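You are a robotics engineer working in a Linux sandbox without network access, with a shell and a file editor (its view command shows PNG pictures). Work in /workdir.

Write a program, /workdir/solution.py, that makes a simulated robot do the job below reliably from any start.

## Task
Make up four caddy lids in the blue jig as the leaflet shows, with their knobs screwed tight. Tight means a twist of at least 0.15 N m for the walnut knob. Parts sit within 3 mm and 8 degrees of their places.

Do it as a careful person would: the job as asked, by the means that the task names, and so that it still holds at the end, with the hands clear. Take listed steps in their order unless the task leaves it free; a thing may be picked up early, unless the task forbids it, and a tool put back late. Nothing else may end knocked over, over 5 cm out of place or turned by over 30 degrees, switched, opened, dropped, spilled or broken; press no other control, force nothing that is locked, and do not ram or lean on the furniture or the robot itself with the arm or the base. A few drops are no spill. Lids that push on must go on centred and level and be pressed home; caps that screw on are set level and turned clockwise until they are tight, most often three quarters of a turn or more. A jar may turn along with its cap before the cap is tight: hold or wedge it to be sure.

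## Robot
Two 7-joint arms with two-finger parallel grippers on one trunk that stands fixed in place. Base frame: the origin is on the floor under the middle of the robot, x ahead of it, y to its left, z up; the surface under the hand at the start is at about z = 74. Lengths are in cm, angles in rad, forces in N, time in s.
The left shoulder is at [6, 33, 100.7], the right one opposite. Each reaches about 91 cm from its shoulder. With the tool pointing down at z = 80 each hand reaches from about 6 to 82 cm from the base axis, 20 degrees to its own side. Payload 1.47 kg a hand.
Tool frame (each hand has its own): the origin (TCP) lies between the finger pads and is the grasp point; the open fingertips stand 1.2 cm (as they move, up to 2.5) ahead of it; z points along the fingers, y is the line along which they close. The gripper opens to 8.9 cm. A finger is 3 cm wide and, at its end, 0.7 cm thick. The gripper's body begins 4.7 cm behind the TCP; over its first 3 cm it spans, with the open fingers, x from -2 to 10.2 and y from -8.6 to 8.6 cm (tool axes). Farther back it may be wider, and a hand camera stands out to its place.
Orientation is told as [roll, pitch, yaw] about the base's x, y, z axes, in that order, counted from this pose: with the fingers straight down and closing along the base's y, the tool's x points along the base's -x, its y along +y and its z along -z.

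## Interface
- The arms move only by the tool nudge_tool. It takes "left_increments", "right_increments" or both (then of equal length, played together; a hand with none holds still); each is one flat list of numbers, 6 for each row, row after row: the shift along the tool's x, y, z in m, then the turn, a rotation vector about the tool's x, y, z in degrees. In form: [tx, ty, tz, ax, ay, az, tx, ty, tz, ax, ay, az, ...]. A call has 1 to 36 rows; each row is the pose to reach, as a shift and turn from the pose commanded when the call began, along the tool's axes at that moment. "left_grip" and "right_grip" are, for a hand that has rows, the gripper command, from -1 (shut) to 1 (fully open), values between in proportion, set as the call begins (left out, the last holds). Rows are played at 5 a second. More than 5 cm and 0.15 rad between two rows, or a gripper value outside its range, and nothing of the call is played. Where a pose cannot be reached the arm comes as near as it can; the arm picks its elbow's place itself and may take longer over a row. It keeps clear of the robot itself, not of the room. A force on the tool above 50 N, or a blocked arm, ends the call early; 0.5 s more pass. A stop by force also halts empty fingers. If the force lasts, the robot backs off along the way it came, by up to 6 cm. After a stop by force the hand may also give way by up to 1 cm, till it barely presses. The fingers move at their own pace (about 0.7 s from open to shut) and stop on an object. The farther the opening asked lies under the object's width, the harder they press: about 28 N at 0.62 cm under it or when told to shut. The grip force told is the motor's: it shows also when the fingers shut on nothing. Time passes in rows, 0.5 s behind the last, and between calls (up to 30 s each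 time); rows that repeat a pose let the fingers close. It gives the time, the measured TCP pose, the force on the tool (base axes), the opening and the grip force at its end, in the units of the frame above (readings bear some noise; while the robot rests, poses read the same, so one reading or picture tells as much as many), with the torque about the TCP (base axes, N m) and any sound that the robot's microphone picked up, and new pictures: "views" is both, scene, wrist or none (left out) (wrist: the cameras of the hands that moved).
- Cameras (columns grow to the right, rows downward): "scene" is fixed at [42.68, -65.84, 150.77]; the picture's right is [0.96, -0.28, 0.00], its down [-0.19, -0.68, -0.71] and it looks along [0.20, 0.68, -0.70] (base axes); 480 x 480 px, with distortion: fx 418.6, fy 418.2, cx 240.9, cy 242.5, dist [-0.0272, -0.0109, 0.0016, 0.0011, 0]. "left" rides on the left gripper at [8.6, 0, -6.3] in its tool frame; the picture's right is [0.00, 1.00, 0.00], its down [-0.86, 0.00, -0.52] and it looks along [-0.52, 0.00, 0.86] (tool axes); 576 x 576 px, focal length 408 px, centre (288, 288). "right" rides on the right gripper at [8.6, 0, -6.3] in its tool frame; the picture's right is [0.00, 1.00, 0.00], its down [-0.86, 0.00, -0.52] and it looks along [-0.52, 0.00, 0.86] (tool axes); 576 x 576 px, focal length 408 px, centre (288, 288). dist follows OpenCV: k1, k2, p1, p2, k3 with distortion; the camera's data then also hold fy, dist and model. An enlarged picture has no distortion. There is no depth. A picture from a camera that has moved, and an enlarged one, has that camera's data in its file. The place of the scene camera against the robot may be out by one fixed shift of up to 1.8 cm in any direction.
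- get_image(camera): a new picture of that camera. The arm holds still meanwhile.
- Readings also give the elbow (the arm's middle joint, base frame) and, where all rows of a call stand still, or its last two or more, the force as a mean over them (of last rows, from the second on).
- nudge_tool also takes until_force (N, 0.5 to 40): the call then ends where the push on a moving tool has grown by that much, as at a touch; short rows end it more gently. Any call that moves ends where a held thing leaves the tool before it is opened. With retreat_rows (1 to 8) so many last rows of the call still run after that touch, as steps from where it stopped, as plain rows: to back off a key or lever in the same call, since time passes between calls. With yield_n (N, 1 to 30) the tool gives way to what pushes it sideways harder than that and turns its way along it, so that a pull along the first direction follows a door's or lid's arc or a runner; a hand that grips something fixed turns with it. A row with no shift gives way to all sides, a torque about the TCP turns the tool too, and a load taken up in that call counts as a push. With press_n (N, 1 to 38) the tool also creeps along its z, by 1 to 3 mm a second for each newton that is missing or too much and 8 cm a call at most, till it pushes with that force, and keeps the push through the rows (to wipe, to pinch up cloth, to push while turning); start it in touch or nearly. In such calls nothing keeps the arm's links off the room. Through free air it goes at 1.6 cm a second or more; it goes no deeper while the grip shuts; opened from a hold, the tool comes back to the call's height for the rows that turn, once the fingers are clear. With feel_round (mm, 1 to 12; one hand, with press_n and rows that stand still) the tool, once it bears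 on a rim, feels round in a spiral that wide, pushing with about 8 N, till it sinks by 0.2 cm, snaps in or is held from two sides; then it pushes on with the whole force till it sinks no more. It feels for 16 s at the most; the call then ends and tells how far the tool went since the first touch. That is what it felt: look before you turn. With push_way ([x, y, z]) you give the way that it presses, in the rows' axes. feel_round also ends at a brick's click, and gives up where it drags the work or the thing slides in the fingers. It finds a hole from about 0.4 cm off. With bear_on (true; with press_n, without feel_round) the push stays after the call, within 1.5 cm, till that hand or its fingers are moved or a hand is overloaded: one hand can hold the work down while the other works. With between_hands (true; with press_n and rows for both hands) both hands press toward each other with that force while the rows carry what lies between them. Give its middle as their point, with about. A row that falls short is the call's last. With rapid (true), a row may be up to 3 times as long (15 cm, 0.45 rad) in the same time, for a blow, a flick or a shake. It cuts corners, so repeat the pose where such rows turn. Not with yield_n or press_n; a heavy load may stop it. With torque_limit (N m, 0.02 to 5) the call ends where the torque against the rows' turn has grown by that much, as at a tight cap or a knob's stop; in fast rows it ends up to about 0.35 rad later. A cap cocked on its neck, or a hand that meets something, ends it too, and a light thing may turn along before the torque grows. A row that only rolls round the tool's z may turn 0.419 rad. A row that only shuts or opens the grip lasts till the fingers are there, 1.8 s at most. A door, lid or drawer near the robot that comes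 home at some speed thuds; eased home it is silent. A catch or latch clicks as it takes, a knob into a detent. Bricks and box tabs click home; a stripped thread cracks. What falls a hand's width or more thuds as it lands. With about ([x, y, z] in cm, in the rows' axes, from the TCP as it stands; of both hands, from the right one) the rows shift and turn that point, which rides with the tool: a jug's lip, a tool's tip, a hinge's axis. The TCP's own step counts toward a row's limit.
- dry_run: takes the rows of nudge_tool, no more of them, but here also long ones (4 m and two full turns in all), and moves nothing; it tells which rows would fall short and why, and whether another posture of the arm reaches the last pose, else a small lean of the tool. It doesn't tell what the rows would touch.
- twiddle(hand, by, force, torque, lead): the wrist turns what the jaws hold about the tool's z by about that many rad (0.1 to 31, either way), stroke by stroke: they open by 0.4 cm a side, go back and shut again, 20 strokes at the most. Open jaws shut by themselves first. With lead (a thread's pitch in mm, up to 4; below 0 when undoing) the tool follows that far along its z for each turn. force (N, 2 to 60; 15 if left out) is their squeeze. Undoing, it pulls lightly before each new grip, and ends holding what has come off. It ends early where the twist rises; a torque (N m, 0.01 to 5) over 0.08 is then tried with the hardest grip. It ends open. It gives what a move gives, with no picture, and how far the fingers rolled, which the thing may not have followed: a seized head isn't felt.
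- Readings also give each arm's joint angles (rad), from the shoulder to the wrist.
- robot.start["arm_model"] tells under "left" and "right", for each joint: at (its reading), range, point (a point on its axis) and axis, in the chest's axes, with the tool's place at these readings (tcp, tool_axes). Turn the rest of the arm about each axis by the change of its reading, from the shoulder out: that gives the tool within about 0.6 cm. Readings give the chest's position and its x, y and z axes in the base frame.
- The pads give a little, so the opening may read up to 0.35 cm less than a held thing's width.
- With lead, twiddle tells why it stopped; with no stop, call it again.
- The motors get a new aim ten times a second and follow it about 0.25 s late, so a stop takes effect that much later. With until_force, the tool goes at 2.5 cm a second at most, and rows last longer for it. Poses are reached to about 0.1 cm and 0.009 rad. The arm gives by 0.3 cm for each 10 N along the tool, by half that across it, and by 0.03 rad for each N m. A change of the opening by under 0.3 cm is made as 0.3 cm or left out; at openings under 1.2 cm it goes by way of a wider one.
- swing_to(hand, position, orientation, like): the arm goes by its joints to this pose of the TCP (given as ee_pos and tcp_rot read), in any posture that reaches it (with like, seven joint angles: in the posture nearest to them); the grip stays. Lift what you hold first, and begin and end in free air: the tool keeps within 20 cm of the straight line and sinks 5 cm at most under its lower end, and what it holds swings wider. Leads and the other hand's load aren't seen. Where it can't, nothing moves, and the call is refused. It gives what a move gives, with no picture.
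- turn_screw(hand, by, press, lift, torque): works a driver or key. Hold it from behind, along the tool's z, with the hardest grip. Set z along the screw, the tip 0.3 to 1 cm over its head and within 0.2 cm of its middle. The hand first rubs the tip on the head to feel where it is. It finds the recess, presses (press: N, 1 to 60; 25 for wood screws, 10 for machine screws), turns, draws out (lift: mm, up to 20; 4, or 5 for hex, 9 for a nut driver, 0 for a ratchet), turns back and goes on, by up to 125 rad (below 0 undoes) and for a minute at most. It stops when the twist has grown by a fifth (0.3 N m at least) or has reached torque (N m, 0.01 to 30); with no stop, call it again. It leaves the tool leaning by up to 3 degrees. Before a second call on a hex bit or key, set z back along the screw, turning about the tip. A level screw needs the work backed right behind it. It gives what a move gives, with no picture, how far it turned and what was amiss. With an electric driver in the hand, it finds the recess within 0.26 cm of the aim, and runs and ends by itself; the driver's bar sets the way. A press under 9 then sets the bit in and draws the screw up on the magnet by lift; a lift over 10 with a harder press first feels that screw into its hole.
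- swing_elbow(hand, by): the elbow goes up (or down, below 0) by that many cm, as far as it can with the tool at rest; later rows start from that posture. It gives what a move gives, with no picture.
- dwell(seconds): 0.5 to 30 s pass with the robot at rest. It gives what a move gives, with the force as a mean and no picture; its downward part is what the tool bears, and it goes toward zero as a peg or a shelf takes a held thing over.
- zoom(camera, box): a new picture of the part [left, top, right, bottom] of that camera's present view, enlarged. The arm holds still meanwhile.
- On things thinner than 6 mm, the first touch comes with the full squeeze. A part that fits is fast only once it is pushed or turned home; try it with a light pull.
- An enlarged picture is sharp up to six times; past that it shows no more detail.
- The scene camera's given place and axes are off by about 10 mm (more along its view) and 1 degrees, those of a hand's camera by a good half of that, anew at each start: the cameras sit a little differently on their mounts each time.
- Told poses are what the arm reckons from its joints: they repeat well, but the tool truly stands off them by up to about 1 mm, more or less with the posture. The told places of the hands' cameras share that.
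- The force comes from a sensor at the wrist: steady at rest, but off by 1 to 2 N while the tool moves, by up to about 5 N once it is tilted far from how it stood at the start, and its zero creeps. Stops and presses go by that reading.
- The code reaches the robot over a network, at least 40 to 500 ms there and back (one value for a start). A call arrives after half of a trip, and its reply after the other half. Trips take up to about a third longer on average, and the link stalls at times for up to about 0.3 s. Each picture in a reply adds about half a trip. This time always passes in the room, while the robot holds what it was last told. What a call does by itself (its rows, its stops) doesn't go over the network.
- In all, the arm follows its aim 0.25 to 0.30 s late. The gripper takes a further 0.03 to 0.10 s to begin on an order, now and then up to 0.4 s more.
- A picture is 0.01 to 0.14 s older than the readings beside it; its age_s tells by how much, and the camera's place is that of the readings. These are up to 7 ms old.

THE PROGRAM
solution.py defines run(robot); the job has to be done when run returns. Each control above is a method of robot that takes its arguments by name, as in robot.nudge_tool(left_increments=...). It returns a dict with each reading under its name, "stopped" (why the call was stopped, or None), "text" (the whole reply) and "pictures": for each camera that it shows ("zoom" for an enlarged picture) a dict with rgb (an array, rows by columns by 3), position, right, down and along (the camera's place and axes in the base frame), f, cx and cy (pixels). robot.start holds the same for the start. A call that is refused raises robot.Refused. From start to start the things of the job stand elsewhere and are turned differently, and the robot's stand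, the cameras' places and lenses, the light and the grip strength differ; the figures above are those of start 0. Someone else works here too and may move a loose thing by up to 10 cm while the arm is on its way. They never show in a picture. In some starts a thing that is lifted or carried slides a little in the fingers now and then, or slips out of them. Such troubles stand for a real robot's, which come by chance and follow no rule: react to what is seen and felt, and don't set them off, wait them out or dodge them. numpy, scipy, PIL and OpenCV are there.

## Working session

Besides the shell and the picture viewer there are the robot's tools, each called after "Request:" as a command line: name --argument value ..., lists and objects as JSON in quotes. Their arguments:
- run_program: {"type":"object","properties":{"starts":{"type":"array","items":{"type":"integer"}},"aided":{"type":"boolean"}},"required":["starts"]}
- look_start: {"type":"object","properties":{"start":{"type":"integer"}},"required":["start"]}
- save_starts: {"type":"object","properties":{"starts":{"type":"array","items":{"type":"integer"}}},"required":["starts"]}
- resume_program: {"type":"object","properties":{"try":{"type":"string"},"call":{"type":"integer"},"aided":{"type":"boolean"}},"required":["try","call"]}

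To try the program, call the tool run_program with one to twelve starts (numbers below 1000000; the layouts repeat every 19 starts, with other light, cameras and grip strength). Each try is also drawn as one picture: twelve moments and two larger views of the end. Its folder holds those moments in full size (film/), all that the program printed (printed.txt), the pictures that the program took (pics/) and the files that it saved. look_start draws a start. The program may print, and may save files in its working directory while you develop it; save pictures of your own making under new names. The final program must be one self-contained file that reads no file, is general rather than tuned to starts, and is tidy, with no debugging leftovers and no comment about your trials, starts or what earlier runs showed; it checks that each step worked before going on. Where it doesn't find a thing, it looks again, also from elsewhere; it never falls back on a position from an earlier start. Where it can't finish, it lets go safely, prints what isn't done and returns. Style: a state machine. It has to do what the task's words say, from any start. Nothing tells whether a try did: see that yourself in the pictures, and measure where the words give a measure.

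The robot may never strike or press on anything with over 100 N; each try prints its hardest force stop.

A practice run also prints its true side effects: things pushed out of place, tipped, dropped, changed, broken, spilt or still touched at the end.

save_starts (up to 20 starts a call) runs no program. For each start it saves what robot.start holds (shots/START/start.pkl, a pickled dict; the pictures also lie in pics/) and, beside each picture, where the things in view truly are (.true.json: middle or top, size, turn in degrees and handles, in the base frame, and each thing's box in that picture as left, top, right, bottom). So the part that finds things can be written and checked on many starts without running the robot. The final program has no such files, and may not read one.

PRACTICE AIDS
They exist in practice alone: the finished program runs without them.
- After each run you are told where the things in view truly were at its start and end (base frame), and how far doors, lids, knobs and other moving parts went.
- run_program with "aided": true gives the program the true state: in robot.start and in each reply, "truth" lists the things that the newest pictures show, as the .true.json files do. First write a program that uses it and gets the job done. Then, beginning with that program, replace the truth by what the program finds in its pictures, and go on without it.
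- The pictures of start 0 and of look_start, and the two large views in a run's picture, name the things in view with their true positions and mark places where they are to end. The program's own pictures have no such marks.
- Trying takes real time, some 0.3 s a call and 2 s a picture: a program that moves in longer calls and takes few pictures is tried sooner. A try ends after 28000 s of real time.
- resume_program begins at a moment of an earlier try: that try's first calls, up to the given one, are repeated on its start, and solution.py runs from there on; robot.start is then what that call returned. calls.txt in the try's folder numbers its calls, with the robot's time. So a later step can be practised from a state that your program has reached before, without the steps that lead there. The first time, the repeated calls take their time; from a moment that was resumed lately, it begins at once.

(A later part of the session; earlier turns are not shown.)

```bash
cd /workdir; cat src/30_view.py src/35_find.py
```

```text
# ---------------------------------------------------------------- pictures

class Grid:
    """Cells on a level plane in front of the robot; rows run along x and columns along y."""

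    def __init__(self, cell):
        self.cell = cell
        self.corner = np.array([12.0, -85.0])
        self.x, self.y = np.meshgrid(np.arange(12, 115, cell), np.arange(-85, 85, cell), indexing="ij")

    def points(self, z):
        return np.dstack([self.x, self.y, np.full_like(self.x, z)])

    def place(self, index):
        return self.corner + np.asarray(index) * self.cell

    def read(self, image, points):
        index = np.rint((points[..., :2] - self.corner) / self.cell).astype(int)
        return image[np.clip(index[..., 0], 0, image.shape[0] - 1), np.clip(index[..., 1], 0, image.shape[1] - 1)]

    def disc(self, radius, hole=0.0):
        steps = np.arange(-round(radius / self.cell), round(radius / self.cell) + 1) * self.cell
        distance = np.hypot(*np.meshgrid(steps, steps))
        return ((distance <= radius) & (distance >= hole)).astype(np.uint8)


GRID = Grid(0.3)


class View:
    """A picture with its camera. mount corrects the camera's told place; bench is the table's colour."""
    DIRECTIONS = 8

    def __init__(self, picture, mount=np.zeros(6), bench=None):
        self.rgb = picture["rgb"].astype(np.float32)
        self.focal = picture["f"]
        self.centre = np.array([picture["cx"], picture["cy"]]) - 0.5
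        self.told = Pose(picture["position"], np.column_stack([picture[k] for k in ("right", "down", "along")]))
        self.camera = self.told.nudged(mount)
        self.bench = bench
        self.clear = np.zeros(self.rgb.shape[:2], np.uint8)
        self.clear[3:-3, 3:-3] = 1
        self.strengths = {}

    def project(self, points, camera=None):
        local = (camera or self.camera).inverse() @ points
        return local[..., :2] / np.maximum(local[..., 2:], 0.5) * self.focal + self.centre

    def index(self, pixels):
        pixels = np.clip(np.rint(pixels), 0, np.array(self.clear.shape[::-1]) - 1).astype(int)
        return pixels[..., 1], pixels[..., 0]

    def shows(self, points):
        return self.clear[self.index(self.project(points))] > 0

    def commands(self, points):
        """Whether the camera looks down on the points steeply enough to make out parts there."""
        offset = self.camera.pos - points
        return np.linalg.norm(offset[..., :2], axis=-1) < 1.7 * offset[..., 2]

    def pixels_per_cm(self, point):
        return self.focal / max((self.camera.inverse() @ point)[2], 1.0)

    def outline(self, points):
        """A mask of the convex hull of these points."""
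        hull = cv2.convexHull(np.rint(np.clip(self.project(points), -5000, 5000)).astype(np.int32))
        return cv2.fillConvexPoly(np.zeros_like(self.clear), hull, 1)

    def blank(self, points):
        """Leaves out of all searches what lies behind the hull of these points."""
        self.clear[self.outline(points) > 0] = 0
        self.strengths.clear()

    def from_above(self, image, z):
        """The image laid out on GRID at height z, and which cells the picture shows."""
        pixels = self.project(GRID.points(z))
        return image[self.index(pixels)], self.clear[self.index(pixels)] > 0

    @cached_property
    def smooth(self):
        return cv2.GaussianBlur(self.rgb, (0, 0), 0.9)

    @cached_property
    def tones(self):
        """Redness, blueness and lightness of each pixel, as logarithms."""
        red, green, blue = cv2.split(np.log(cv2.GaussianBlur(self.rgb, (0, 0), 1.3) + 8))
        return np.dstack([red - green, blue - green, green])

    @cached_property
    def colours(self):
        """Masks of the colours of the things, told apart by how they differ from the table."""
        red, blue, light = cv2.split(self.tones - self.bench)
        table = (np.abs(red) < 0.045) & (np.abs(blue) < 0.06) & (light > -1.3)
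        if table.mean() > 0.05:
            light = light - np.median(light[table])
        return {"table": table,
                "core": (light < -0.3) & (blue > 0.035) & (np.abs(red - 0.07) < 0.065) & (blue - red < 0.13),
                "seal": (light > 0.2) & (np.abs(red - 0.06) < 0.08) & (np.abs(blue - 0.06) < 0.08),
                "top": (red > 0.12) & (red - blue > 0.28) & (light > -0.12),
                "knob": (red > 0.115) & (blue > -0.11) & (light < -0.2),
                "jig": blue - red > 0.35}

    def strength(self, slack):
        """For each direction, how plain an edge across it lies within slack pixels: 0 to 1."""
        if slack not in self.strengths:
            if slack == 0:
                log = np.log(self.smooth + 12)
                gx, gy = (cv2.Sobel(log, cv2.CV_32F, *order) / 8 for order in ((1, 0), (0, 1)))
                xx, xy, yy = (gx * gx).mean(2), (gx * gy).mean(2), (gy * gy).mean(2)
                angles = np.arange(self.DIRECTIONS, dtype=np.float32) * np.pi / self.DIRECTIONS
                rates = np.array([np.sqrt(np.abs(c * c * xx + 2 * c * s * xy + s * s * yy))
                                  for c, s in zip(np.cos(angles), np.sin(angles))])
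                excess = np.maximum(rates - np.roll(rates, self.DIRECTIONS // 2, axis=0) - 0.005, 0)
                self.strengths[0] = excess / (excess + 0.04) * self.clear
            else:
                disc = cv2.getStructuringElement(cv2.MORPH_ELLIPSE, (2 * slack + 1,) * 2)
                self.strengths[slack] = np.array([cv2.dilate(layer, disc) for layer in self.strength(0)])
        return self.strengths[slack]

    def model_edges(self, shape, pose):
        """The shape's edge points in its own frame, their pixels, and the edges' normals in the picture."""
        points, directions = shape.edges(pose.inverse() @ self.camera.pos)
        pixels = self.project(pose @ points)
        along = unit(self.project(pose @ (points + 0.05 * directions)) - pixels)
        return points, pixels, along[:, ::-1] * (-1, 1)

    def search(self, shape, poses, shifts, slack):
        """The pose, among all poses with all shifts, whose edges the picture bears out best."""
        strength = self.strength(int(np.clip(round(slack * self.pixels_per_cm(poses[0].pos)), 1, 6)))
        best, best_score = poses[0], -1.0
        for pose in poses:
            points, _, normals = self.model_edges(shape, pose)
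            layers = np.rint(np.arctan2(normals[:, 1], normals[:, 0]) / np.pi * self.DIRECTIONS).astype(int)
            rows, columns = self.index(self.project((pose @ points)[None] + shifts[:, None]))
            scores = strength[layers % self.DIRECTIONS, rows, columns].sum(1)
            scores = scores / (0.7 * self.clear[rows, columns].sum(1) + 0.3 * len(points))
            if scores.max() > best_score:
                best, best_score = pose.shifted(shifts[scores.argmax()]), scores.max()
        return best

    def find_edges(self, shape, pose, reach):
        """The picture's edges within reach pixels of the shape's, and how many were looked for."""
        points, pixels, normals = self.model_edges(shape, pose)
        seen = self.clear[self.index(pixels)] > 0
        points, pixels, normals = points[seen], pixels[seen], normals[seen]
        if not seen.any():
            return points, pixels, normals, 0
        steps = np.arange(-reach - 1, reach + 1.1, 0.5)
        profiles = 0
        for aside in (-1.5, 0, 1.5):
            line = (pixels + aside * normals[:, ::-1] * (-1, 1))[:, None] + steps[:, None] * normals[:, None]
            profiles = profiles + cv2.remap(self.smooth, line.astype(np.float32), None, cv2.INTER_CUBIC) / 3
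        slopes = np.gradient(profiles, 0.5, axis=1)
        slopes = slopes[..., 0] if shape.signed else np.sqrt((slopes ** 2).mean(2))
        contrast = slopes / (profiles.mean(2) + 12)
        peaks = (slopes[:, 1:-1] >= slopes[:, :-2]) & (slopes[:, 1:-1] > slopes[:, 2:])
        merit = peaks * (slopes if shape.signed else np.sqrt(np.abs(contrast)))[:, 1:-1]
        at = (merit * np.exp(-0.5 * (steps[1:-1] / reach) ** 2)).argmax(1) + 1
        each = np.arange(len(at))
        before, peak, after = (slopes[each, at + k] for k in (-1, 0, 1))
        offsets = steps[at] + 0.25 * np.clip((after - before) / (2 * peak - before - after + 1e-6), -1, 1)
        found = peaks[each, at - 1] & (contrast[each, at] > 0.025) & (peak > 1.2)
        return points[found], (pixels + offsets[:, None] * normals)[found], normals[found], len(points)

    def fit(self, shape, pose, spread, reaches=None):
        """Draws the pose to the picture's edges; spread is how far each of its six numbers may stray.

        Returns the pose and the share of the shape's edges that the picture bears out.
        """
        step = np.zeros(6)
        for reach in reaches or (max(4, 0.2 * self.pixels_per_cm(pose.pos)), 3.5, 2.5, 2):
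            points, pixels, normals, sought = self.find_edges(shape, pose.nudged(step), reach)
            if len(points) < 12:
                return pose, 0.0

            def misses(trial):
                return ((self.project(pose.nudged(trial) @ points) - pixels) * normals).sum(1)

            for _ in range(4):
                miss = misses(step)
                slope = np.column_stack([misses(step + d) - miss for d in np.eye(6) * 1e-4]) / 1e-4
                weighted = slope.T / (1 + (miss / (0.3 * reach)) ** 2)
                stiffness = 1 / np.square(spread)
                step = step - np.linalg.solve(weighted @ slope + np.diag(stiffness),
                                              weighted @ miss + stiffness * step)
        return pose.nudged(step), (np.abs(misses(step)) < 1.2).sum() / sought


def lattice(reach, step, axes=np.eye(3)[:2]):
    """Shifts that fill a square or cube along the given axes."""
    steps = np.arange(-round(reach / step), round(reach / step) + 1) * step
    return np.array(list(product(steps, repeat=len(axes)))) @ axes


def find_jig(view, yaws):
    """A rough pose of the jig from the blue in one picture, and how well the blue matches: 0 to 1."""
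    z = TABLE + JIG.FLOOR
    blue, seen = view.from_above(view.tones[..., 1] - view.tones[..., 0] > 0.33, z + JIG.DEPTH)
    blue, other = (blue & seen).astype(np.float32), (~blue & seen).astype(np.float32)
    best = (None, 0.0)
    for yaw in yaws:
        pattern = JIG.pattern(yaw, GRID.cell)
        inside, outside = (np.float32(pattern == value) for value in (1, 0))
        match = (cv2.filter2D(blue - other, -1, inside / inside.sum(), borderType=cv2.BORDER_CONSTANT)
                 + cv2.filter2D(other - 2 * blue, -1, outside / outside.sum(), borderType=cv2.BORDER_CONSTANT)) / 2
        if match.max() > best[1]:
            place = GRID.place(np.unravel_index(match.argmax(), match.shape))
            best = (Pose.level([*place, z], yaw), match.max())
    return best


def sight_jig(view, rough):
    """The jig's pose in the camera's frame, found without trusting the camera's mount; None if it does not show."""
    tries = []
    for along in (0, 1.2, -1.2, 2.4, -2.4):
        view.camera = view.told.nudged(np.r_[0, 0, along, 0, 0, 0])
        tries.append((*find_jig(view, [rough.yaw]), view.camera))
    pose, match, view.camera = max(tries, key=lambda found: found[1])
    if match < 0.5 or apart(pose, rough) > 5:
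        return None
    pose, _ = view.fit(JIG, pose, (2, 2, 2, 0.03, 0.03, 0.1), reaches=(12, 8, 5, 3, 2))
    pose, support = view.fit(JIG, pose, (2, 2, 2, 0.1, 0.1, 0.1), reaches=(2, 2))
    return view.camera.inverse() @ pose if support > 0.7 else None


def calibrate(sightings, rough):
    """The camera's mount and the jig's pose that agree best with pairs of told camera and sighted jig."""
    def placed(x):
        return Pose.level([x[6], x[7], TABLE + JIG.FLOOR + x[8]], x[9])

    def misses(x):
        gaps = [placed(x).inverse() @ told.nudged(x[:6]) @ sighted for told, sighted in sightings]
        each = [np.r_[gap.pos, turn_vector(gap.rot)] / (0.05, 0.05, 0.05, 0.004, 0.004, 0.002) for gap in gaps]
        return np.concatenate(each + [x[:6] / (0.5, 0.5, 1, 0.01, 0.01, 0.01), [x[8] / 0.08]])

    best = least_squares(misses, np.r_[np.zeros(6), rough.pos[:2], 0, rough.yaw], loss="soft_l1", f_scale=2,
                         x_scale="jac").x
    return best[:6], placed(best)


def pin_down(view, kind, rough, reach):
    """The pose of a level part that lies within reach of rough, at any turn, and the picture's support for it."""
    turns = np.radians(np.arange(0, 90, 6)) if kind.square else [0]
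    spread = (0.5, 0.5, 0.08, 0.004, 0.004, 0.1 if kind.square else 1e-4)
    poses = [Pose.level(rough, yaw) for yaw in turns]
    return max((view.fit(kind.shape, view.search(kind.shape, poses, lattice(share * reach, 0.15), 0.12), spread)
                for share in (0.3, 1)), key=lambda fitted: fitted[1])


def find_parts(view, kind, floor):
    """Poses of the parts of this kind that the picture shows standing at about the height floor."""
    def share(mask, kernel):
        return cv2.filter2D(np.float32(mask), -1, kernel / kernel.sum())

    z, half = floor + 0.7 * kind.body, kind.width / 2
    colour, seen = view.from_above(view.colours[kind.name], z)
    colour &= seen
    around = GRID.disc(1.5 * half + 1.6, 1.5 * half + 0.7)
    match = share(colour, GRID.disc(half + 0.3, 1.9)) / 0.7 - 2 * share(colour, GRID.disc(1.4)) if kind is SEAL \
        else share(colour, GRID.disc(0.9 * half))
    match -= 1.5 * share(colour, around)
    match[~view.commands(GRID.points(z))] = 0
    alone = share(view.from_above(view.colours["table"], z)[0] | ~seen, around)
    found = []
    for _ in range(10):
        index = np.unravel_index(match.argmax(), match.shape)
        if match[index] < 0.4:
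            break
        cv2.circle(match, (int(index[1]), int(index[0])), round(1.6 * half / GRID.cell), 0, -1)
        pose, support = pin_down(view, kind, [*GRID.place(index), floor], 0.9)
        if view.shows(pose @ kind.shape.corners).mean() > 0.7 and support > (0.78 if alone[index] < 0.7 else 0.62):
            found.append(pose)
    return found


def find_held(view, kind, expected):
    """The pose of a part between the fingers, which may have slid along them, and the support for it."""
    poses = [expected.nudged([0, 0, 0, 0, pitch, 0]) for pitch in np.radians(np.arange(-20, 21, 4))]
    pose = view.search(kind.shape, poses, lattice(1.0, 0.08, expected.rot.T[[0, 2]]), 0.08)
    spread = (0.3, 0.15, 0.3, 0.01, 0.1, 0.02 if kind.square else 1e-4)
    return max((view.fit(kind.shape, start, spread) for start in (expected, pose)), key=lambda fitted: fitted[1])


def find_seated(view, kind, expected, play):
    """The pose of a part in the jig, within about play of where it belongs, and the support for it."""
    pose = view.search(kind.seated, [expected], lattice(play, 0.06), 0.08)
    return view.fit(kind.seated, pose, (0.3, 0.3, play / 3, play / 30, play / 30, 0.05 if kind.square else 1e-4))
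```

```bash
cd /workdir; cat src/40_arm.py src/50_bench.py
```

```text
# ---------------------------------------------------------------- arms

OPEN = 8.9
SWING_LIMIT = np.radians(18)
LOOK = Pose([8.6, 0, -6.3], np.array([[0, 1, 0], [-0.856, 0, -0.517], [-0.517, 0, 0.856]]).T)


def fingertip(opening):
    """How far the fingertips stand ahead of the TCP."""
    return np.interp(opening, (0, 2.6, 4.4, 5.6, 7.0, OPEN), (2.46, 2.52, 2.4, 2.22, 1.92, 1.24))


def finger_points(opening, sections):
    """Points over both fingers, from sections of (half width, depth outward of the pad, way behind the tip)."""
    return np.array([(share * half, side * (opening / 2 + depth), fingertip(opening) - back)
                     for half, depth, back in sections for share in np.linspace(-1, 1, 5) for side in (1, -1)])


def hand_points(opening):
    """Points over the sides of the fingers, the gripper's body and the camera that may meet something."""
    fingers = finger_points(opening, ((1.2, 0, 0), (1.2, 0.7, 0), (1.5, 1.3, 1.5), (1.5, 2.0, 3.5), (2, 4.2, 6.8)))
    body = [(x, y, z) for x, z in ((2.2, -4.5), (-2.2, -4.5), (-4, -8), (-7, -13)) for y in (-3, 0, 3)]
    camera = list(product((6.5, 8.5, 10.4), (-2.5, 0, 2.5), (-4.4, -9)))
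    return np.concatenate([fingers, body, camera])


def grasp(kind, part, yaw, pitch):
    """The tool's pose at which the pads bear on the middle of a level part."""
    hand = Pose.tool((0, 0, 0), yaw, pitch)
    pad = hand @ np.array([(x, 0, fingertip(kind.width) - back)
                           for x in np.linspace(-1.2, 1.2, 13) for back in np.arange(0, 3, 0.1)])
    rise = kind.tip_height - pad[:, 2].min()
    bearing = pad[(pad[:, 2] + rise > 0) & (pad[:, 2] + rise < kind.face_top)]
    return hand.shifted(part.pos + [*-bearing[:, :2].mean(0), rise])


class Arm:
    """One arm with its hand camera. It keeps track of the commanded pose, from which all rows count."""

    def __init__(self, robot, side):
        self.robot, self.side = robot, side
        self.sign = 1 if side == "left" else -1
        self.model = robot.start["arm_model"][side]
        joints = np.array(self.model["point"]) + robot.start["chest position"]
        self.shoulder = joints[1]
        self.span = np.linalg.norm(joints[3] - joints[1]) + np.linalg.norm(joints[4] - joints[3])
        self.reply = robot.start
        self.aim = self.pose
        wrist = self.pose.inverse() @ joints[4]
        self.wrist_back, self.wrist_aside = -wrist[2], np.linalg.norm(wrist[:2])
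        self.mount, self.bench, self.jig = np.zeros(6), None, None

    def read(self, name):
        return np.array(self.reply[f"{self.side}_{name}"])

    @property
    def pose(self):
        return Pose(self.read("ee_pos"),
                    Rotation.from_euler("xyz", self.read("tcp_rot")).as_matrix() @ turn([0, np.pi, 0]))

    @property
    def opening(self):
        return float(self.read("width"))

    def bearing(self, pos):
        return np.arctan2(*(pos - self.shoulder)[1::-1])

    def swing(self, pose):
        """How far the wrist is wound from its stop, at which the camera faces the shoulder: 0 to 2 pi."""
        return (self.sign * (pose.yaw - self.bearing(pose.pos))) % (2 * np.pi)

    def slack(self, pose):
        """How much of the arm's length is left over at this pose."""
        shoulder = pose.inverse() @ self.shoulder
        return self.span - np.hypot(np.linalg.norm(shoulder[:2]) - self.wrist_aside, shoulder[2] + self.wrist_back)

    def reaches(self, pose, slack=0.5):
        return self.slack(pose) > slack and abs(self.swing(pose) - np.pi) < np.pi - SWING_LIMIT

    def drawn_in(self, pose, slack=0.8):
        """The pose, brought as far toward the shoulder as it takes to reach it."""
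        inward = unit((self.shoulder - pose.pos) * (1, 1, 0))
        for _ in range(200):
            if self.slack(pose) > slack:
                break
            pose = pose.shifted(0.25 * inward)
        return pose

    def path(self, start, goal, step):
        """Poses along a straight line; the hand turns the way that stays clear of the wrist's stop."""
        spin = wrap(goal.yaw - start.yaw)
        if abs(spin) > 0.2 or apart(start, goal) > 5:
            wound = self.read("joint angles")[6] + np.pi if start is self.aim else np.pi
            wound += wrap(self.swing(start) - wound)
            spin = self.sign * (self.swing(goal) - wound) + self.bearing(goal.pos) - self.bearing(start.pos)
        lean = turn_vector((turn(UP * spin) @ start.rot).T @ goal.rot)
        count = int(np.ceil(max(1, np.linalg.norm(goal.pos - start.pos) / step,
                                np.hypot(spin, np.linalg.norm(lean)) / 0.13)))
        return [Pose(start.pos + (goal.pos - start.pos) * t, turn(UP * spin * t) @ start.rot @ turn(lean * t))
                for t in np.arange(1, count + 1) / count]

    def rows(self, poses):
        steps = [self.aim.inverse() @ pose for pose in poses]
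        return {f"{self.side}_increments":
                [float(x) for step in steps for x in (*step.pos / 100, *np.degrees(turn_vector(step.rot)))]}

    def play(self, poses, opening=None, **options):
        """Plays the poses as rows. Returns why the arm stopped early, or None."""
        if opening is not None:
            options[f"{self.side}_grip"] = float(np.clip(2 * opening / OPEN - 1, -1, 1))
        for first in range(0, len(poses), 36):
            rows = poses[first:first + 36]
            self.reply = self.robot.nudge_tool(**self.rows(rows), **options)
            miss = rows[-1].inverse() @ self.pose
            astray = np.linalg.norm(miss.pos) > 0.35 or miss.tilt > 0.03 or abs(miss.yaw) > 0.03
            if self.reply["stopped"] or astray:
                self.aim = self.pose
                return self.reply["stopped"] or "the arm fell short"
            self.aim = rows[-1].nudged(0.2 * np.r_[miss.pos, turn_vector(miss.rot)])
        return None

    def go(self, goal, step=4.0, **options):
        return self.play(self.path(self.aim, goal, step), **options)

    def can_play(self, poses):
        some = poses[::-1][::int(np.ceil(len(poses) / 36))][::-1]
        return "would fall short" not in self.robot.dry_run(**self.rows(some))["text"]

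    def grip(self, opening):
        """Moves the fingers and waits until they rest."""
        for _ in range(3):
            before = self.opening
            self.play([self.aim] * 2, opening)
            if abs(self.opening - opening) < 0.2 or float(self.read("grip_force")) > 8:
                break
            if abs(self.opening - before) < 0.05:
                break

    def feel_round(self, force):
        """Presses the held part down and feels in a small spiral for its way in."""
        down = self.aim.rot.T @ -UP
        self.reply = self.robot.nudge_tool(**self.rows([self.aim] * 3), press_n=force, feel_round=4,
                                           push_way=down.tolist())
        self.aim = self.pose

    def holds(self, kind):
        return kind.width - kind.squeeze + 0.3 < self.opening < kind.width + 0.35

    def easy_posture(self, pose):
        """Joint angles with the elbow up, roughly those of this pose."""
        offset = pose.pos + UP * self.wrist_back - self.shoulder
        out = np.linalg.norm(offset[:2]) - self.wrist_aside
        bend = np.arccos(np.clip(np.hypot(out, offset[2]) / self.span, 0, 1))
        shoulder, elbow = np.arctan2(out, offset[2]) - bend - 0.25, 2 * bend + 0.4
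        return [float(q) for q in (-self.sign * self.bearing(pose.pos), shoulder, 0, elbow, 0,
                                   np.pi - shoulder - elbow, self.swing(pose) - np.pi)]

    def swing_to(self, goal):
        rot = Rotation.from_matrix(goal.rot @ turn([0, np.pi, 0])).as_euler("xyz")
        self.reply = self.robot.swing_to(hand=self.side, position=goal.pos.tolist(), orientation=rot.tolist(),
                                         like=self.easy_posture(goal))
        self.aim = self.pose
        return self.reply["stopped"]

    def look(self):
        """A new picture, with the fingers blanked out."""
        view = View(self.robot.get_image(camera=self.side)["pictures"][self.side], self.mount, self.bench)
        sections = ((1.2, -0.05, -0.25), (1.2, 0.9, -0.25), (1.6, -0.05, 1), (1.6, 1.6, 1), (1.6, -0.05, 6), (2.2, 5, 5))
        fingers = finger_points(self.opening, sections)
        for side in (1, -1):
            view.blank(self.pose @ fingers[fingers[:, 1] * side > 0])
        return view


# ---------------------------------------------------------------- the table

@dataclass(eq=False)
class Part:
    kind: Kind
    pose: Pose
    detail: float = 0.0     # pixels per cm of the picture that gave the pose


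def box(pose, half_x, half_y, top):
    return (*pose.pos[:2], pose.yaw, half_x, half_y, top)


def box_gaps(points, boxes):
    """Distances from each point to each box; boxes stand on the table."""
    x, y, yaw, half_x, half_y, top = np.transpose(boxes)
    dx, dy, cos, sin = points[:, :1] - x, points[:, 1:2] - y, np.cos(yaw), np.sin(yaw)
    beyond = np.array([np.abs(cos * dx + sin * dy) - half_x, np.abs(cos * dy - sin * dx) - half_y, points[:, 2:] - top])
    return np.linalg.norm(np.maximum(beyond, 0), axis=0)


def seat_of(jig, pocket, kind):
    return jig @ Pose(JIG.POCKETS[pocket] + UP * kind.seat)


def table_colour(views, jig):
    """The tones of the table, taken from a band round the jig."""
    local = np.abs(jig.inverse() @ GRID.points(TABLE))[..., :2]
    band = (local < np.add(JIG.PLATE, 8)).all(2) & (local > np.add(JIG.PLATE, 1.5)).any(2)
    laid_out = [view.from_above(view.tones, TABLE) for view in views]
    return np.median(np.concatenate([tones[band & seen] for tones, seen in laid_out]), axis=0)


class Bench:
    """What is known of the table: the loose parts, what the pockets hold, and what stands in the way."""
    GRAZE = 0.4     # the fingertips are meant to come close to the table and the jig, so these count as that much lower

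    def __init__(self, jig):
        self.jig = jig
        self.loose = []
        self.stacks = [0] * len(JIG.POCKETS)
        self.rails = []
        self.rail_yaw = None
        self.bare = np.zeros(GRID.x.shape, bool)
        self.low = np.zeros(GRID.x.shape, bool)
        self.from_leaflet = self.from_others = np.full(GRID.x.shape, np.inf)
        self.mark_low(jig, np.hypot(*JIG.PLATE) + 1)

    def missing(self, kind):
        """How many parts of this kind are neither in the jig nor known on the table."""
        return sum(count <= KINDS.index(kind) for count in self.stacks) - len(self.parts(kind))

    def parts(self, kind):
        return [part for part in self.loose if part.kind is kind]

    def mark_low(self, pose, radius):
        self.low |= np.hypot(GRID.x - pose.pos[0], GRID.y - pose.pos[1]) < radius

    def hide_stacks(self, view, jig, but=None):
        for pocket, count in enumerate(self.stacks):
            if count and pocket != but:
                view.blank(np.concatenate([seat_of(jig, pocket, kind) @ (kind.shape.corners * 1.05)
                                           for kind in KINDS[:count]]))

    def note_table(self, view):
        """Adds the bare table that the picture shows. Whatever large thing hides the rest counts as tall."""
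        table, seen = view.from_above(view.colours["table"], TABLE)
        self.bare |= cv2.morphologyEx(np.uint8(table & seen), cv2.MORPH_OPEN, GRID.disc(0.9)) > 0
        known = self.bare | self.low
        tall = cv2.morphologyEx(np.uint8(~known), cv2.MORPH_OPEN, GRID.disc(4.5))
        tall &= np.maximum.accumulate(tall == 0, axis=0)
        behind_jig = np.abs(GRID.y - self.jig.pos[1]) < 30
        self.from_leaflet, self.from_others = (cv2.distanceTransform(1 - tall * part, cv2.DIST_L2, 5) * GRID.cell
                                               for part in (behind_jig, ~behind_jig))

    def tall_gap(self, points):
        """How near the points come to anything tall. The leaflet leans back; the rest counts as upright."""
        lean = 0.5 * np.maximum(points[..., 2:] - TABLE - 1.5, 0) * (1, 0, 0)
        return min(GRID.read(self.from_others, points).min(), 0.85 * GRID.read(self.from_leaflet, points - lean).min())

    def note_parts(self, view, kind):
        """Brings the list of loose parts up to date with the picture. Returns those that it shows."""
        shown = []
        for floor in (TABLE + RAILS, TABLE) if kind is SEAL else (TABLE,):
            for pose in find_parts(view, kind, floor):
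                if any(apart(pose, part.pose) < kind.width for part in shown):
                    continue
                seen = Part(kind, pose, view.pixels_per_cm(pose.pos))
                part = next((part for part in self.parts(kind) if apart(pose, part.pose) < 0.8 * kind.width), seen)
                if part is seen:
                    self.loose.append(part)
                elif seen.detail > 0.8 * part.detail or apart(pose, part.pose) > 0.8:
                    part.pose, part.detail = pose, seen.detail
                shown.append(part)
        for part in self.parts(kind):
            corners = part.pose @ kind.shape.corners
            if part not in shown and view.shows(corners).all() and view.commands(part.pose.pos):
                if view.colours[kind.name][view.outline(corners) > 0].mean() < 0.1:
                    self.loose.remove(part)
        if kind is SEAL:
            self.note_rails()
        return shown

    def note_rails(self):
        """The seals lie in pairs on two rails, and closer together along a rail than across."""
        poses = [part.pose for part in self.parts(SEAL) if part.pose.pos[2] > TABLE + RAILS / 2]
        if len(poses) >= 3 and self.rail_yaw is None:
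            first, second = min(combinations(poses, 2), key=lambda pair: apart(*pair))
            self.rail_yaw = np.arctan2(*(second.pos - first.pos)[1::-1])
        for pose in poses:
            self.mark_low(pose, 6)
        if self.rail_yaw is not None:
            self.rails = [rail for rail in self.rails if all(apart(rail, pose) > 3 for pose in poses)]
            self.rails += [Pose.level(pose.pos, self.rail_yaw) for pose in poses]

    def boxes(self, without=None):
        """Everything low that stands on the table, save one part."""
        floor = TABLE + JIG.FLOOR - self.GRAZE
        rows = [box(self.jig, *JIG.PLATE, floor + 0.2), box(self.jig, *JIG.BODY, floor + JIG.DEPTH)]
        for rail in self.rails:
            rows += [box(rail, 4.2, 1.6, TABLE + RAILS), box(rail, 4.2, 4.6, TABLE + 0.4)]
        standing = [(part.kind, part.pose) for part in self.loose if part is not without]
        for pocket, count in enumerate(self.stacks):
            for kind in KINDS[:count]:
                standing.append((kind, seat_of(self.jig, pocket, kind).shifted(-UP * self.GRAZE)))
        for kind, pose in standing:
            rows.append(box(pose, kind.width / 2, kind.width / 2, pose.pos[2] + kind.body))
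            rows.append(box(pose, 0.3, 0.3, pose.pos[2] + kind.height))
        return np.array(rows)

    def clearance(self, points, boxes):
        return min(box_gaps(points, boxes).min(), self.tall_gap(points), points[:, 2].min() - TABLE + self.GRAZE)

    def clear_height(self):
        """A height at which a part may be carried over everything low."""
        return max(self.boxes()[:, 5].max() + self.GRAZE, TABLE + CORE.height) + 1.1

    def free_spots(self, near):
        """Places on the bare table with room for a part and the fingers, the nearest to a point first."""
        solid = cv2.morphologyEx(np.uint8(self.bare), cv2.MORPH_CLOSE, GRID.disc(1.5))
        points = GRID.points(TABLE)[::6, ::6][cv2.erode(solid, GRID.disc(6))[::6, ::6] > 0]
        points = points[box_gaps(points, self.boxes()).min(1) > 6.5]
        return [Pose(point) for point in points[np.argsort(np.linalg.norm(points - near, axis=1))]]
```

```bash
cd /workdir; cat src/60_plan.py src/70_job.py
```

```text
# ---------------------------------------------------------------- planning

PITCHES = np.radians([0, 6, -6, 10, -10, 15, -15, 22, -22, 30, 38, 46, 52])
FINGER_ROOM = 1.6       # how much wider than a part the fingers open to take it
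LOOK_BACK = 8.0         # how far back along the fingers a part is looked at before it is taken
AWKWARD = 7.0           # the cost from which it may pay to set a part down nearer first
FIRST_TURN = 1.6        # the least turn that a knob is given before the fingers first let go


@dataclass
class Plan:
    """Which arm takes which part, the tool's poses to take it and to put it down, and the place it goes to."""
    cost: float
    arm: Arm
    part: Part
    pitch: float
    take: Pose
    put: Pose
    place: Pose
    pocket: int     # None where the part is only brought nearer on the table


class Planner:
    """Weighs the ways of taking a part and putting it down by reach, room and lean."""

    def __init__(self, bench, arms):
        self.bench, self.arms = bench, arms
        self.failed = []

    def strain(self, arm, pose, hand, boxes):
        """How awkward a pose is for the arm; infinite if it cannot be taken."""
        if not (arm.reaches(pose, 0.6) and arm.reaches(pose.backed(LOOK_BACK), 0.3)):
            return np.inf
        room = self.bench.clearance(pose @ hand, boxes)
        if room < 0.3 or self.bench.tall_gap(pose @ hand) < 1:
            return np.inf
        out = np.linalg.norm((pose.pos - arm.shoulder)[:2])
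        misgivings = sum(other is arm and apart(tried, pose) < 2 and abs(wrap(tried.yaw - pose.yaw)) < 0.6
                         for other, tried in self.failed)
        return (3 * max(0, 1.2 - room) + 0.6 * max(0, 3 - arm.slack(pose)) + 0.1 * max(0, 35 - out)
                + 3 * max(0, abs(arm.swing(pose) - np.pi) - 2.5) + 2 * max(0, -arm.sign * arm.bearing(pose.pos) - 0.7)
                + 3 * misgivings)

    def grasps(self, arm, kind, place, pitch, without=None, turning=False):
        """Tool poses for a part at this place, each with its strain. With turning there is room to start a thread."""
        hand, boxes = hand_points(kind.width + FINGER_ROOM), self.bench.boxes(without)
        options = []
        for yaw in place.yaw + np.arange(0, 2 * np.pi - 0.01, QUARTER if kind.square else np.pi / 12):
            pose = grasp(kind, place, yaw, pitch)
            strain = self.strain(arm, pose, hand, boxes)
            if turning and strain < np.inf:
                scope = self.scope(arm, pose, place.pos, -1)
                strain += 0.3 * max(0, 4 - scope) if scope >= FIRST_TURN else np.inf
            if strain < np.inf:
                options.append((strain, pose))
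        return options

    def scope(self, arm, pose, axis, way):
        """How far the hand can turn about the plumb line through axis: anticlockwise for way 1."""
        hand, angle = hand_points(KNOB.width + FINGER_ROOM), 0.0
        while angle < 6:
            turned = pose.spun(way * (angle + 0.1), axis)
            if (arm.slack(turned) < 0.5 or abs(arm.swing(turned) - np.pi) > np.pi - SWING_LIMIT - 0.15
                    or self.bench.tall_gap(turned @ hand) < 1):
                break
            angle += 0.1
        return angle

    def plans(self, parts, places_for, pitches):
        """The cheapest plan for each pair of a part and a pocket; places_for gives an arm's (pocket, place) pairs."""
        plans, kind = {}, parts[0].kind
        for pitch, arm in product(pitches, self.arms):
            takes = [(*option, part) for part in parts for option in self.grasps(arm, kind, part.pose, pitch, part)]
            puts = [(*option, pocket, place) for pocket, place in (places_for(arm) if takes else [])
                    for option in self.grasps(arm, kind, place, pitch, turning=kind is KNOB and pocket is not None)]
            for (first, take, part), (second, put, pocket, place) in product(takes, puts):
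                cost = 7 * abs(pitch) + first + second + 0.15 * abs(wrap(take.yaw - put.yaw))
                if (part, pocket) not in plans or cost < plans[part, pocket].cost:
                    plans[part, pocket] = Plan(cost, arm, part, pitch, take, put, place, pocket)
        return plans

    def spots(self, arm):
        """Free places on the table that are handy for this arm, as (pocket, place) pairs."""
        handy = arm.shoulder + 52 * unit((self.bench.jig.pos - arm.shoulder) * (1, 0.5, 0))
        return [(None, spot) for spot in self.bench.free_spots(handy)[:3]]

    def aside(self, plan):
        """The plan, changed so as to set the held part down on the table; None if there is no room."""
        options = [(*option, spot) for _, spot in self.spots(plan.arm)
                   for option in self.grasps(plan.arm, plan.part.kind, spot, plan.pitch)]
        if not options:
            return None
        _, put, spot = min(options, key=lambda option: option[0] + abs(wrap(option[1].yaw - plan.put.yaw)))
        return replace(plan, put=put, place=spot, pocket=None)

    def next_plan(self, kind, busy):
        """Shares the parts out among the pockets and picks the next move. Awkward parts are first brought nearer."""
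        parts = self.bench.parts(kind)
        if not parts:
            return None
        pockets = [pocket for pocket, count in enumerate(self.bench.stacks) if count == KINDS.index(kind)]
        direct = self.plans(parts, lambda arm: [(pocket, seat_of(arm.jig, pocket, kind)) for pocket in pockets],
                            [pitch for pitch in PITCHES if abs(pitch) < np.radians(16 if kind is KNOB else 31)])
        costs = [[min(direct[part, pocket].cost, AWKWARD) if (part, pocket) in direct else AWKWARD
                  for pocket in pockets] for part in parts]
        pairs = [(parts[i], pockets[k]) for i, k in zip(*linear_sum_assignment(costs))]
        plans = [direct[pair] for pair in pairs if pair in direct]
        if all(plan.cost >= AWKWARD for plan in plans):
            relays = self.plans([part for part, _ in pairs], self.spots, PITCHES).values()
            plans += [replace(plan, cost=plan.cost + 2) for plan in relays]
        return min(plans, key=lambda plan: plan.cost + 2 * (plan.arm is not busy), default=None)

    def route(self, arm, goal, height, step):
        """Poses up to a height, across and down to the goal, drawn in as far as tall things and the reach ask."""
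        hand, start = hand_points(OPEN), arm.aim
        over = [pose.at_height(max(pose.pos[2], height)) for pose in (start, goal)]
        routes = []
        for inward in (0, 5, 10, 16):
            drawn = [pose.shifted(inward * unit((arm.shoulder - pose.pos) * (1, 1, 0))) for pose in over]
            stops = [start]
            for stop in (over[0], *drawn, over[1]):
                if np.linalg.norm(stop.pos - stops[-1].pos) > 0.5 and np.linalg.norm(stop.pos - goal.pos) > 0.5:
                    stops.append(stop)
            poses = [pose for a, b in zip(stops, stops[1:] + [goal]) for pose in arm.path(a, b, step)]
            margins = np.array([(self.bench.tall_gap(pose @ hand), 5 * arm.slack(pose))
                                for pose in poses]).min(1)
            routes.append((np.maximum(1.5 - margins, 0).sum() + 0.1 * inward, poses))
        return min(routes, key=lambda route: route[0])[1]


# ---------------------------------------------------------------- the job

TIGHT = 0.15            # N m
AIMED_TWIST = 0.18      # N m
MOST_SETBACKS = 4
HOVER = {CORE: 7.0, SEAL: 6.0, TOP: 6.0, KNOB: 3.5}
CALIBRATION_VIEWS = ((35, -0.3, 28), (35, 0, 22), (110, 0, 25), (180, 0.35, 26), (250, 0, 25),
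                     (145, 0.15, 28), (70, -0.15, 26), (215, 0.2, 24))


class Job:
    """The state machine. Each state is a method that returns the next state, or None at the end."""

    def __init__(self, robot):
        self.robot = robot
        self.arms = [Arm(robot, side) for side in ("right", "left")]
        self.bench = self.planner = self.plan = None
        self.busy = None            # the arm that is over the table
        self.held = None            # the held part's pose in the tool's frame
        self.seat = None            # where the held part is to come to rest
        self.lost_at = None
        self.twists = {}            # by pocket, the twist that its knob was seen to bear
        self.setbacks = self.searches = self.attempts = 0

    def run(self):
        state = self.locate_jig
        while state is not None:
            try:
                state = state()
            except (Setback, self.robot.Refused) as setback:
                print(f"{state.__name__}: {setback}")
                self.setbacks += 1
                if state == self.finish:
                    break
                state = self.recover if self.planner and self.setbacks < MOST_SETBACKS + 3 else self.finish
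        self.report()

    # -------- moves

    def travel(self, arm, goal, height=84.0, opening=None, step=4.0):
        """Takes the hand to the goal, by way of an easier posture if the arm cannot follow from its present one."""
        def route():
            return self.planner.route(arm, goal, height, step) if self.planner else arm.path(arm.aim, goal, step)

        poses = route()
        if not arm.can_play(poses):
            arm.go(arm.drawn_in(arm.aim.at_height(max(arm.aim.pos[2], 97)), 8))
            arm.swing_to(arm.drawn_in(goal.at_height(max(goal.pos[2], 97)), 8))
            poses = route()
        stopped = arm.play(poses, opening)
        if stopped:
            raise Setback(f"the {arm.side} hand did not arrive: {stopped}")

    def park(self, arm):
        place = np.array([36, arm.sign * 50, 100.0])
        self.travel(arm, Pose.tool(place, arm.bearing(place) + arm.sign * 0.7), height=92.0)

    def call_in(self, arm):
        """Gives the room over the table to this arm."""
        if self.busy is not arm:
            for other in self.arms:
                if other is not arm and self.busy in (other, None):
                    self.park(other)
            self.busy = arm

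    def view_of(self, arm, point, swing, pitch, distance):
        """A picture of a point from that distance, with the wrist wound by swing degrees."""
        hand = Pose.tool((0, 0, 0), arm.bearing(point) + arm.sign * np.radians(swing), pitch)
        camera = hand @ LOOK
        self.call_in(arm)
        self.travel(arm, arm.drawn_in(hand.shifted(point - distance * camera.rot[:, 2] - camera.pos)), opening=OPEN)
        return arm.look()

    def note(self, arm, view, kinds=KINDS):
        """Takes in what a picture shows of the table. Returns the loose parts in it."""
        self.bench.hide_stacks(view, arm.jig)
        shown = [part for kind in kinds if min(self.bench.stacks) <= KINDS.index(kind)
                 for part in self.bench.note_parts(view, kind)]
        self.bench.note_table(view)
        self.bench.loose = [part for part in self.bench.loose if self.bench.tall_gap(part.pose.pos) > 0]
        return [part for part in shown if part in self.bench.loose]

    def lower(self, arm, goal, force, step):
        """Goes straight to the goal until a touch. Returns how far short of it the hand stopped."""
        arm.go(goal, step, until_force=force)
        return np.linalg.norm(arm.pose.pos - goal.pos)

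    def height_over_seat(self):
        return (self.plan.arm.pose @ self.held).pos[2] - self.seat.pos[2]

    def confirm_hold(self):
        arm, kind = self.plan.arm, self.plan.part.kind
        if not arm.holds(kind):
            raise Setback(f"the {kind.name} is not in the {arm.side} hand")

    # -------- states: finding things

    def locate_jig(self):
        yaws = np.radians(np.arange(-90, 90, 6))
        jig, match = max((find_jig(View(picture), yaws) for picture in self.robot.start["pictures"].values()),
                         key=lambda found: found[1])
        for arm, ahead, aside in product(self.arms, (55, 70), (0, 25)):
            if match < 0.6:
                view = self.view_of(arm, np.array([ahead, arm.sign * aside, TABLE]), 35, 0.15, 45)
                jig, match = find_jig(view, yaws)
        if match < 0.6:
            raise Setback("the jig is nowhere to be seen")
        self.bench = Bench(jig)
        return self.calibrate

    def calibrate(self):
        """Finds how one hand's camera sits from views of the jig, then surveys that hand's side of the table."""
        arm = next(arm for arm in self.arms if arm.jig is None)
        views, sightings = [], []
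        for viewpoint in CALIBRATION_VIEWS:
            if len(sightings) < 5:
                views.append(self.view_of(arm, self.bench.jig.pos, *viewpoint))
                sighted = sight_jig(views[-1], self.bench.jig)
                if sighted:
                    sightings.append((views[-1].told, sighted))
        if len(sightings) < 4:
            raise Setback(f"the {arm.side} camera does not make out the jig")
        arm.mount, arm.jig = calibrate(sightings, self.bench.jig)
        self.bench.jig = arm.jig
        for view in views:
            view.camera = view.told.nudged(arm.mount)
        arm.bench = table_colour(views, arm.jig)
        for view in views:
            view.bench = arm.bench
            self.bench.note_table(view)
        for aside in (10, 34):
            self.note(arm, self.view_of(arm, arm.jig.pos + (0, arm.sign * aside, 0), 30, 0.15, 44))
        if any(arm.jig is None for arm in self.arms):
            return self.calibrate
        self.planner = Planner(self.bench, self.arms)
        return self.choose

    def choose(self):
        if min(self.bench.stacks) == len(KINDS) or self.setbacks >= MOST_SETBACKS:
            return self.finish
        kind = KINDS[min(self.bench.stacks)]
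        self.plan = self.planner.next_plan(kind, self.busy)
        return self.approach if self.plan else self.search

    def search(self):
        """Looks again, from a new place each time: where a part was lost or is hemmed in, then all over the table."""
        kind = KINDS[min(self.bench.stacks)]
        points = ([self.lost_at.pos] if self.lost_at else []) + [part.pose.pos for part in self.bench.parts(kind)]
        points += [self.bench.jig.pos + (ahead, aside, 0) for ahead in (-6, 10) for aside in (-42, -20, 0, 20, 42)]
        if self.searches >= 2 * len(points):
            print(f"no {kind.name} can be found within reach")
            return self.finish
        round_number, index = divmod(self.searches, len(points))
        self.searches += 1
        arm = min(self.arms, key=lambda arm: np.linalg.norm(points[index] - arm.shoulder))
        self.note(arm, self.view_of(arm, points[index], (30, 75)[round_number], 0.15, (34, 28)[round_number]))
        return self.choose

    # -------- states: taking a part

    def approach(self):
        """Looks at the part from close by, and goes on only if it lies as planned."""
        plan = self.plan
        arm, part, kind = plan.arm, plan.part, plan.part.kind
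        self.call_in(arm)
        self.travel(arm, plan.take.backed(LOOK_BACK), opening=OPEN)
        if part not in self.note(arm, arm.look()):
            if part in self.bench.loose:
                self.bench.loose.remove(part)
            self.lost_at = part.pose
            return self.choose
        options = [pose for _, pose in self.planner.grasps(arm, kind, part.pose, plan.pitch, part)
                   if abs(wrap(pose.yaw - plan.take.yaw)) < 0.15 and apart(pose, plan.take) < 2]
        if not options:
            return self.choose
        plan.take = options[0]
        return self.take

    def take(self):
        plan = self.plan
        arm, part, kind = plan.arm, plan.part, plan.part.kind
        arm.go(plan.take.backed(3.5), 1.5, opening=kind.width + FINGER_ROOM)
        if self.lower(arm, plan.take, 7, 0.45) > 0.4:
            raise Setback(f"the fingers met something on their way down to the {kind.name}")
        arm.grip(kind.width - kind.squeeze)
        self.bench.loose.remove(part)
        self.lost_at = part.pose
        self.held = plan.take.inverse() @ Pose.level(part.pose.pos, plan.take.yaw)
        self.confirm_hold()
        self.attempts = 0
        return self.carry

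    def carry(self):
        plan = self.plan
        arm, kind = plan.arm, plan.part.kind
        height = self.bench.clear_height() + plan.put.pos[2] - plan.place.pos[2] + max(0, -kind.tip_height)
        try:
            if arm.aim.pos[2] < height:
                arm.go(arm.aim.at_height(height), 1.2)
            self.confirm_hold()
            self.travel(arm, plan.put.backed(HOVER[kind]), height, step=3.0)
        finally:
            self.lost_at = arm.pose.at_height(TABLE)
        return self.align

    # -------- states: putting it in

    def align(self):
        """Finds the held part and its seat in one picture, so that the camera's errors cancel."""
        plan = self.plan
        arm, kind = plan.arm, plan.part.kind
        self.confirm_hold()
        view = arm.look()
        pose, support = find_held(view, kind, arm.pose @ self.held)
        if support > 0.4:
            self.held = arm.pose.inverse() @ pose
        elif plan.pocket is not None:
            raise Setback(f"the {kind.name} does not lie properly in the fingers")
        pose = arm.pose @ self.held
        view.blank(pose.nudged([0, 0, -0.1, 0, 0, 0]) @ (kind.shape.corners * 1.06))
        seat = plan.place if plan.pocket is None else self.see_seat(view)
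        self.seat = Pose.level(seat.pos, pose.yaw + (wrap(seat.yaw - pose.yaw, QUARTER) if kind.square else 0))
        return self.insert

    def see_seat(self, view):
        plan = self.plan
        arm, kind = plan.arm, plan.part.kind
        self.bench.hide_stacks(view, arm.jig, but=plan.pocket)
        if kind is CORE:
            jig, support = view.fit(JIG, arm.jig, (0.2, 0.2, 0.04, 0.001, 0.001, 0.005))
            seat = seat_of(jig, plan.pocket, kind)
        else:
            under = KINDS[KINDS.index(kind) - 1]
            pose, support = find_seated(view, under, seat_of(arm.jig, plan.pocket, under), 0.2)
            seat = pose.shifted(UP * (kind.seat - under.seat))
        return seat if support > 0.4 and apart(seat, plan.place) < 0.35 else plan.place

    def insert(self):
        """Lowers the part until it bears, and feels for the way in if it stands too high."""
        plan = self.plan
        arm, kind = plan.arm, plan.part.kind
        goal = self.seat @ self.held.inverse()
        arm.go(goal.shifted(UP * (kind.lead_in + 0.6)), 1.2)
        self.confirm_hold()
        self.lower(arm, goal.shifted(-UP * 0.4), 3 if kind is KNOB else 6, 0.15)
        for _ in range(2):
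            if self.height_over_seat() > 0.25 and plan.pocket is not None and kind is not KNOB:
                arm.feel_round(8)
        self.confirm_hold()
        if plan.pocket is None:
            return self.release
        if self.height_over_seat() > (0.4 if kind is KNOB else 0.3):
            return self.retry
        return self.start_thread if kind is KNOB else self.release

    def retry(self):
        self.attempts += 1
        if self.attempts > 3:
            raise Setback(f"the {self.plan.part.kind.name} does not go in")
        return self.carry

    def start_thread(self):
        """Turns the knob on, then lifts a little: if the thread has caught, the lid comes along."""
        arm = self.plan.arm
        arm.go(arm.aim.shifted(-UP * 0.07))
        self.stroke(-self.planner.scope(arm, arm.aim, self.seat.pos, -1), torque_limit=0.1)
        bearing = arm.aim
        arm.go(bearing.shifted(UP * 0.45), 0.15)
        self.confirm_hold()
        view = arm.look()
        view.blank(arm.pose @ self.held @ (KNOB.shape.corners * 1.1))
        resting = self.seat.shifted(UP * (TOP.seat - KNOB.seat))
        resting = Pose.level(resting.pos, arm.jig.yaw)
        lid = view.search(TOP.shape, [resting], lattice(0.7, 0.03, UP[None]), 0.05)
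        if lid.pos[2] - resting.pos[2] < 0.17:
            return self.retry
        self.held = None
        arm.go(bearing, 0.15)
        return self.screw

    def stroke(self, angle, **options):
        """Turns the hand about the knob's axis; a negative angle screws on, and then the hand sinks with the knob."""
        arm = self.plan.arm
        count = int(np.ceil(abs(angle) / (0.4 if self.plan.pitch == 0 else 0.14)))
        return arm.play([arm.aim.spun(part, self.seat.pos).shifted(UP * PITCH * min(part, 0) / (2 * np.pi))
                         for part in np.linspace(0, angle, count + 1)[1:]], **options)

    def new_grip(self):
        """Lets go of the knob, winds the wrist back and takes the knob again."""
        arm = self.plan.arm
        arm.grip(KNOB.width + 1.2)
        self.stroke(self.planner.scope(arm, arm.aim, self.seat.pos, 1))
        self.zero = self.twist()
        arm.grip(0)
        self.confirm_hold()

    def twist(self):
        """The wrist's torque about the knob's axis, in N m."""
        arm = self.plan.arm
        return arm.read("moment")[2] + np.cross((arm.pose.pos - self.seat.pos) / 100, arm.read("force"))[2]

    def screw(self):
        """Strokes until the twist rises."""
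        arm, turned = self.plan.arm, 0.0
        while turned < 2 * np.pi * (THREAD / PITCH + 3):
            self.new_grip()
            scope = self.planner.scope(arm, arm.aim, self.seat.pos, -1)
            if scope < 0.3:
                break
            if self.stroke(-scope, torque_limit=0.1):
                return self.tighten
            turned += scope
        raise Setback("the knob does not come tight")

    def tighten(self):
        """Turns on in small steps until the knob bears the aimed twist, or the fingers can give no more."""
        arm, twists = self.plan.arm, [0.0]
        while max(twists) < AIMED_TWIST and len(twists) - np.argmax(twists) < 12:
            if self.planner.scope(arm, arm.aim, self.seat.pos, -1) < 0.2:
                self.new_grip()
            self.stroke(-0.12)
            twists.append(self.twist() - self.zero)
        if max(twists) < 0.1:
            return self.screw
        self.twists[self.plan.pocket] = max(twists)
        self.seat = self.seat.shifted(-UP * THREAD)
        return self.release

    def release(self):
        plan = self.plan
        arm, kind = plan.arm, plan.part.kind
        arm.grip(kind.width + 1.2)
        self.held = None
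        clear = arm.aim.shifted(UP * 2.5)
        arm.play(arm.path(arm.aim, clear, 1.0) + arm.path(clear, clear.backed(LOOK_BACK - 2.5), 2.5))
        return self.check

    def check(self):
        """Confirms in a picture that the part lies where it belongs."""
        plan = self.plan
        arm, kind = plan.arm, plan.part.kind
        view = arm.look()
        self.lost_at = self.seat
        if plan.pocket is None:
            self.note(arm, view)
            return self.choose
        pose, support = find_seated(view, kind, self.seat, 0.6)
        off = self.seat.inverse() @ pose
        if support > 0.45 and np.linalg.norm(off.pos) < 0.3 and off.tilt < 0.07 and abs(off.yaw) < 0.1:
            self.bench.stacks[plan.pocket] += 1
            self.searches = 0
            return self.choose
        raise Setback(f"the {kind.name} does not sit in its place")

    # -------- states: setbacks and the end

    def recover(self):
        """Frees the hand after a setback, and has the place of the mishap looked at."""
        plan, arm = self.plan, self.busy
        if plan:
            self.planner.failed += [(arm, plan.take), (arm, plan.put)]
            if self.held and arm.holds(plan.part.kind):
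                self.plan = self.planner.aside(plan)
                if self.plan:
                    return self.carry
            arm.grip(max(arm.opening, plan.part.kind.width + 1.2))
        self.plan = self.held = None
        arm.go(arm.drawn_in(arm.aim.at_height(max(arm.aim.pos[2], 86))), 1.5)
        self.searches = 0
        return self.search

    def finish(self):
        for arm in self.arms:
            if self.busy in (arm, None):
                self.park(arm)

    def report(self):
        stacks = self.bench.stacks if self.bench else [0] * len(JIG.POCKETS)
        undone = [f"{kind.name} of lid {pocket + 1}" for pocket, count in enumerate(stacks) for kind in KINDS[count:]]
        undone += [f"tightening of lid {pocket + 1}" for pocket, twist in self.twists.items() if twist < TIGHT]
        print("Not done: " + ", ".join(undone) if undone else "All four lids are made up and tight.")
        for pocket, twist in sorted(self.twists.items()):
            print(f"The knob of lid {pocket + 1} bore {twist:.3f} N m.")


def run(robot):
    Job(robot).run()
```

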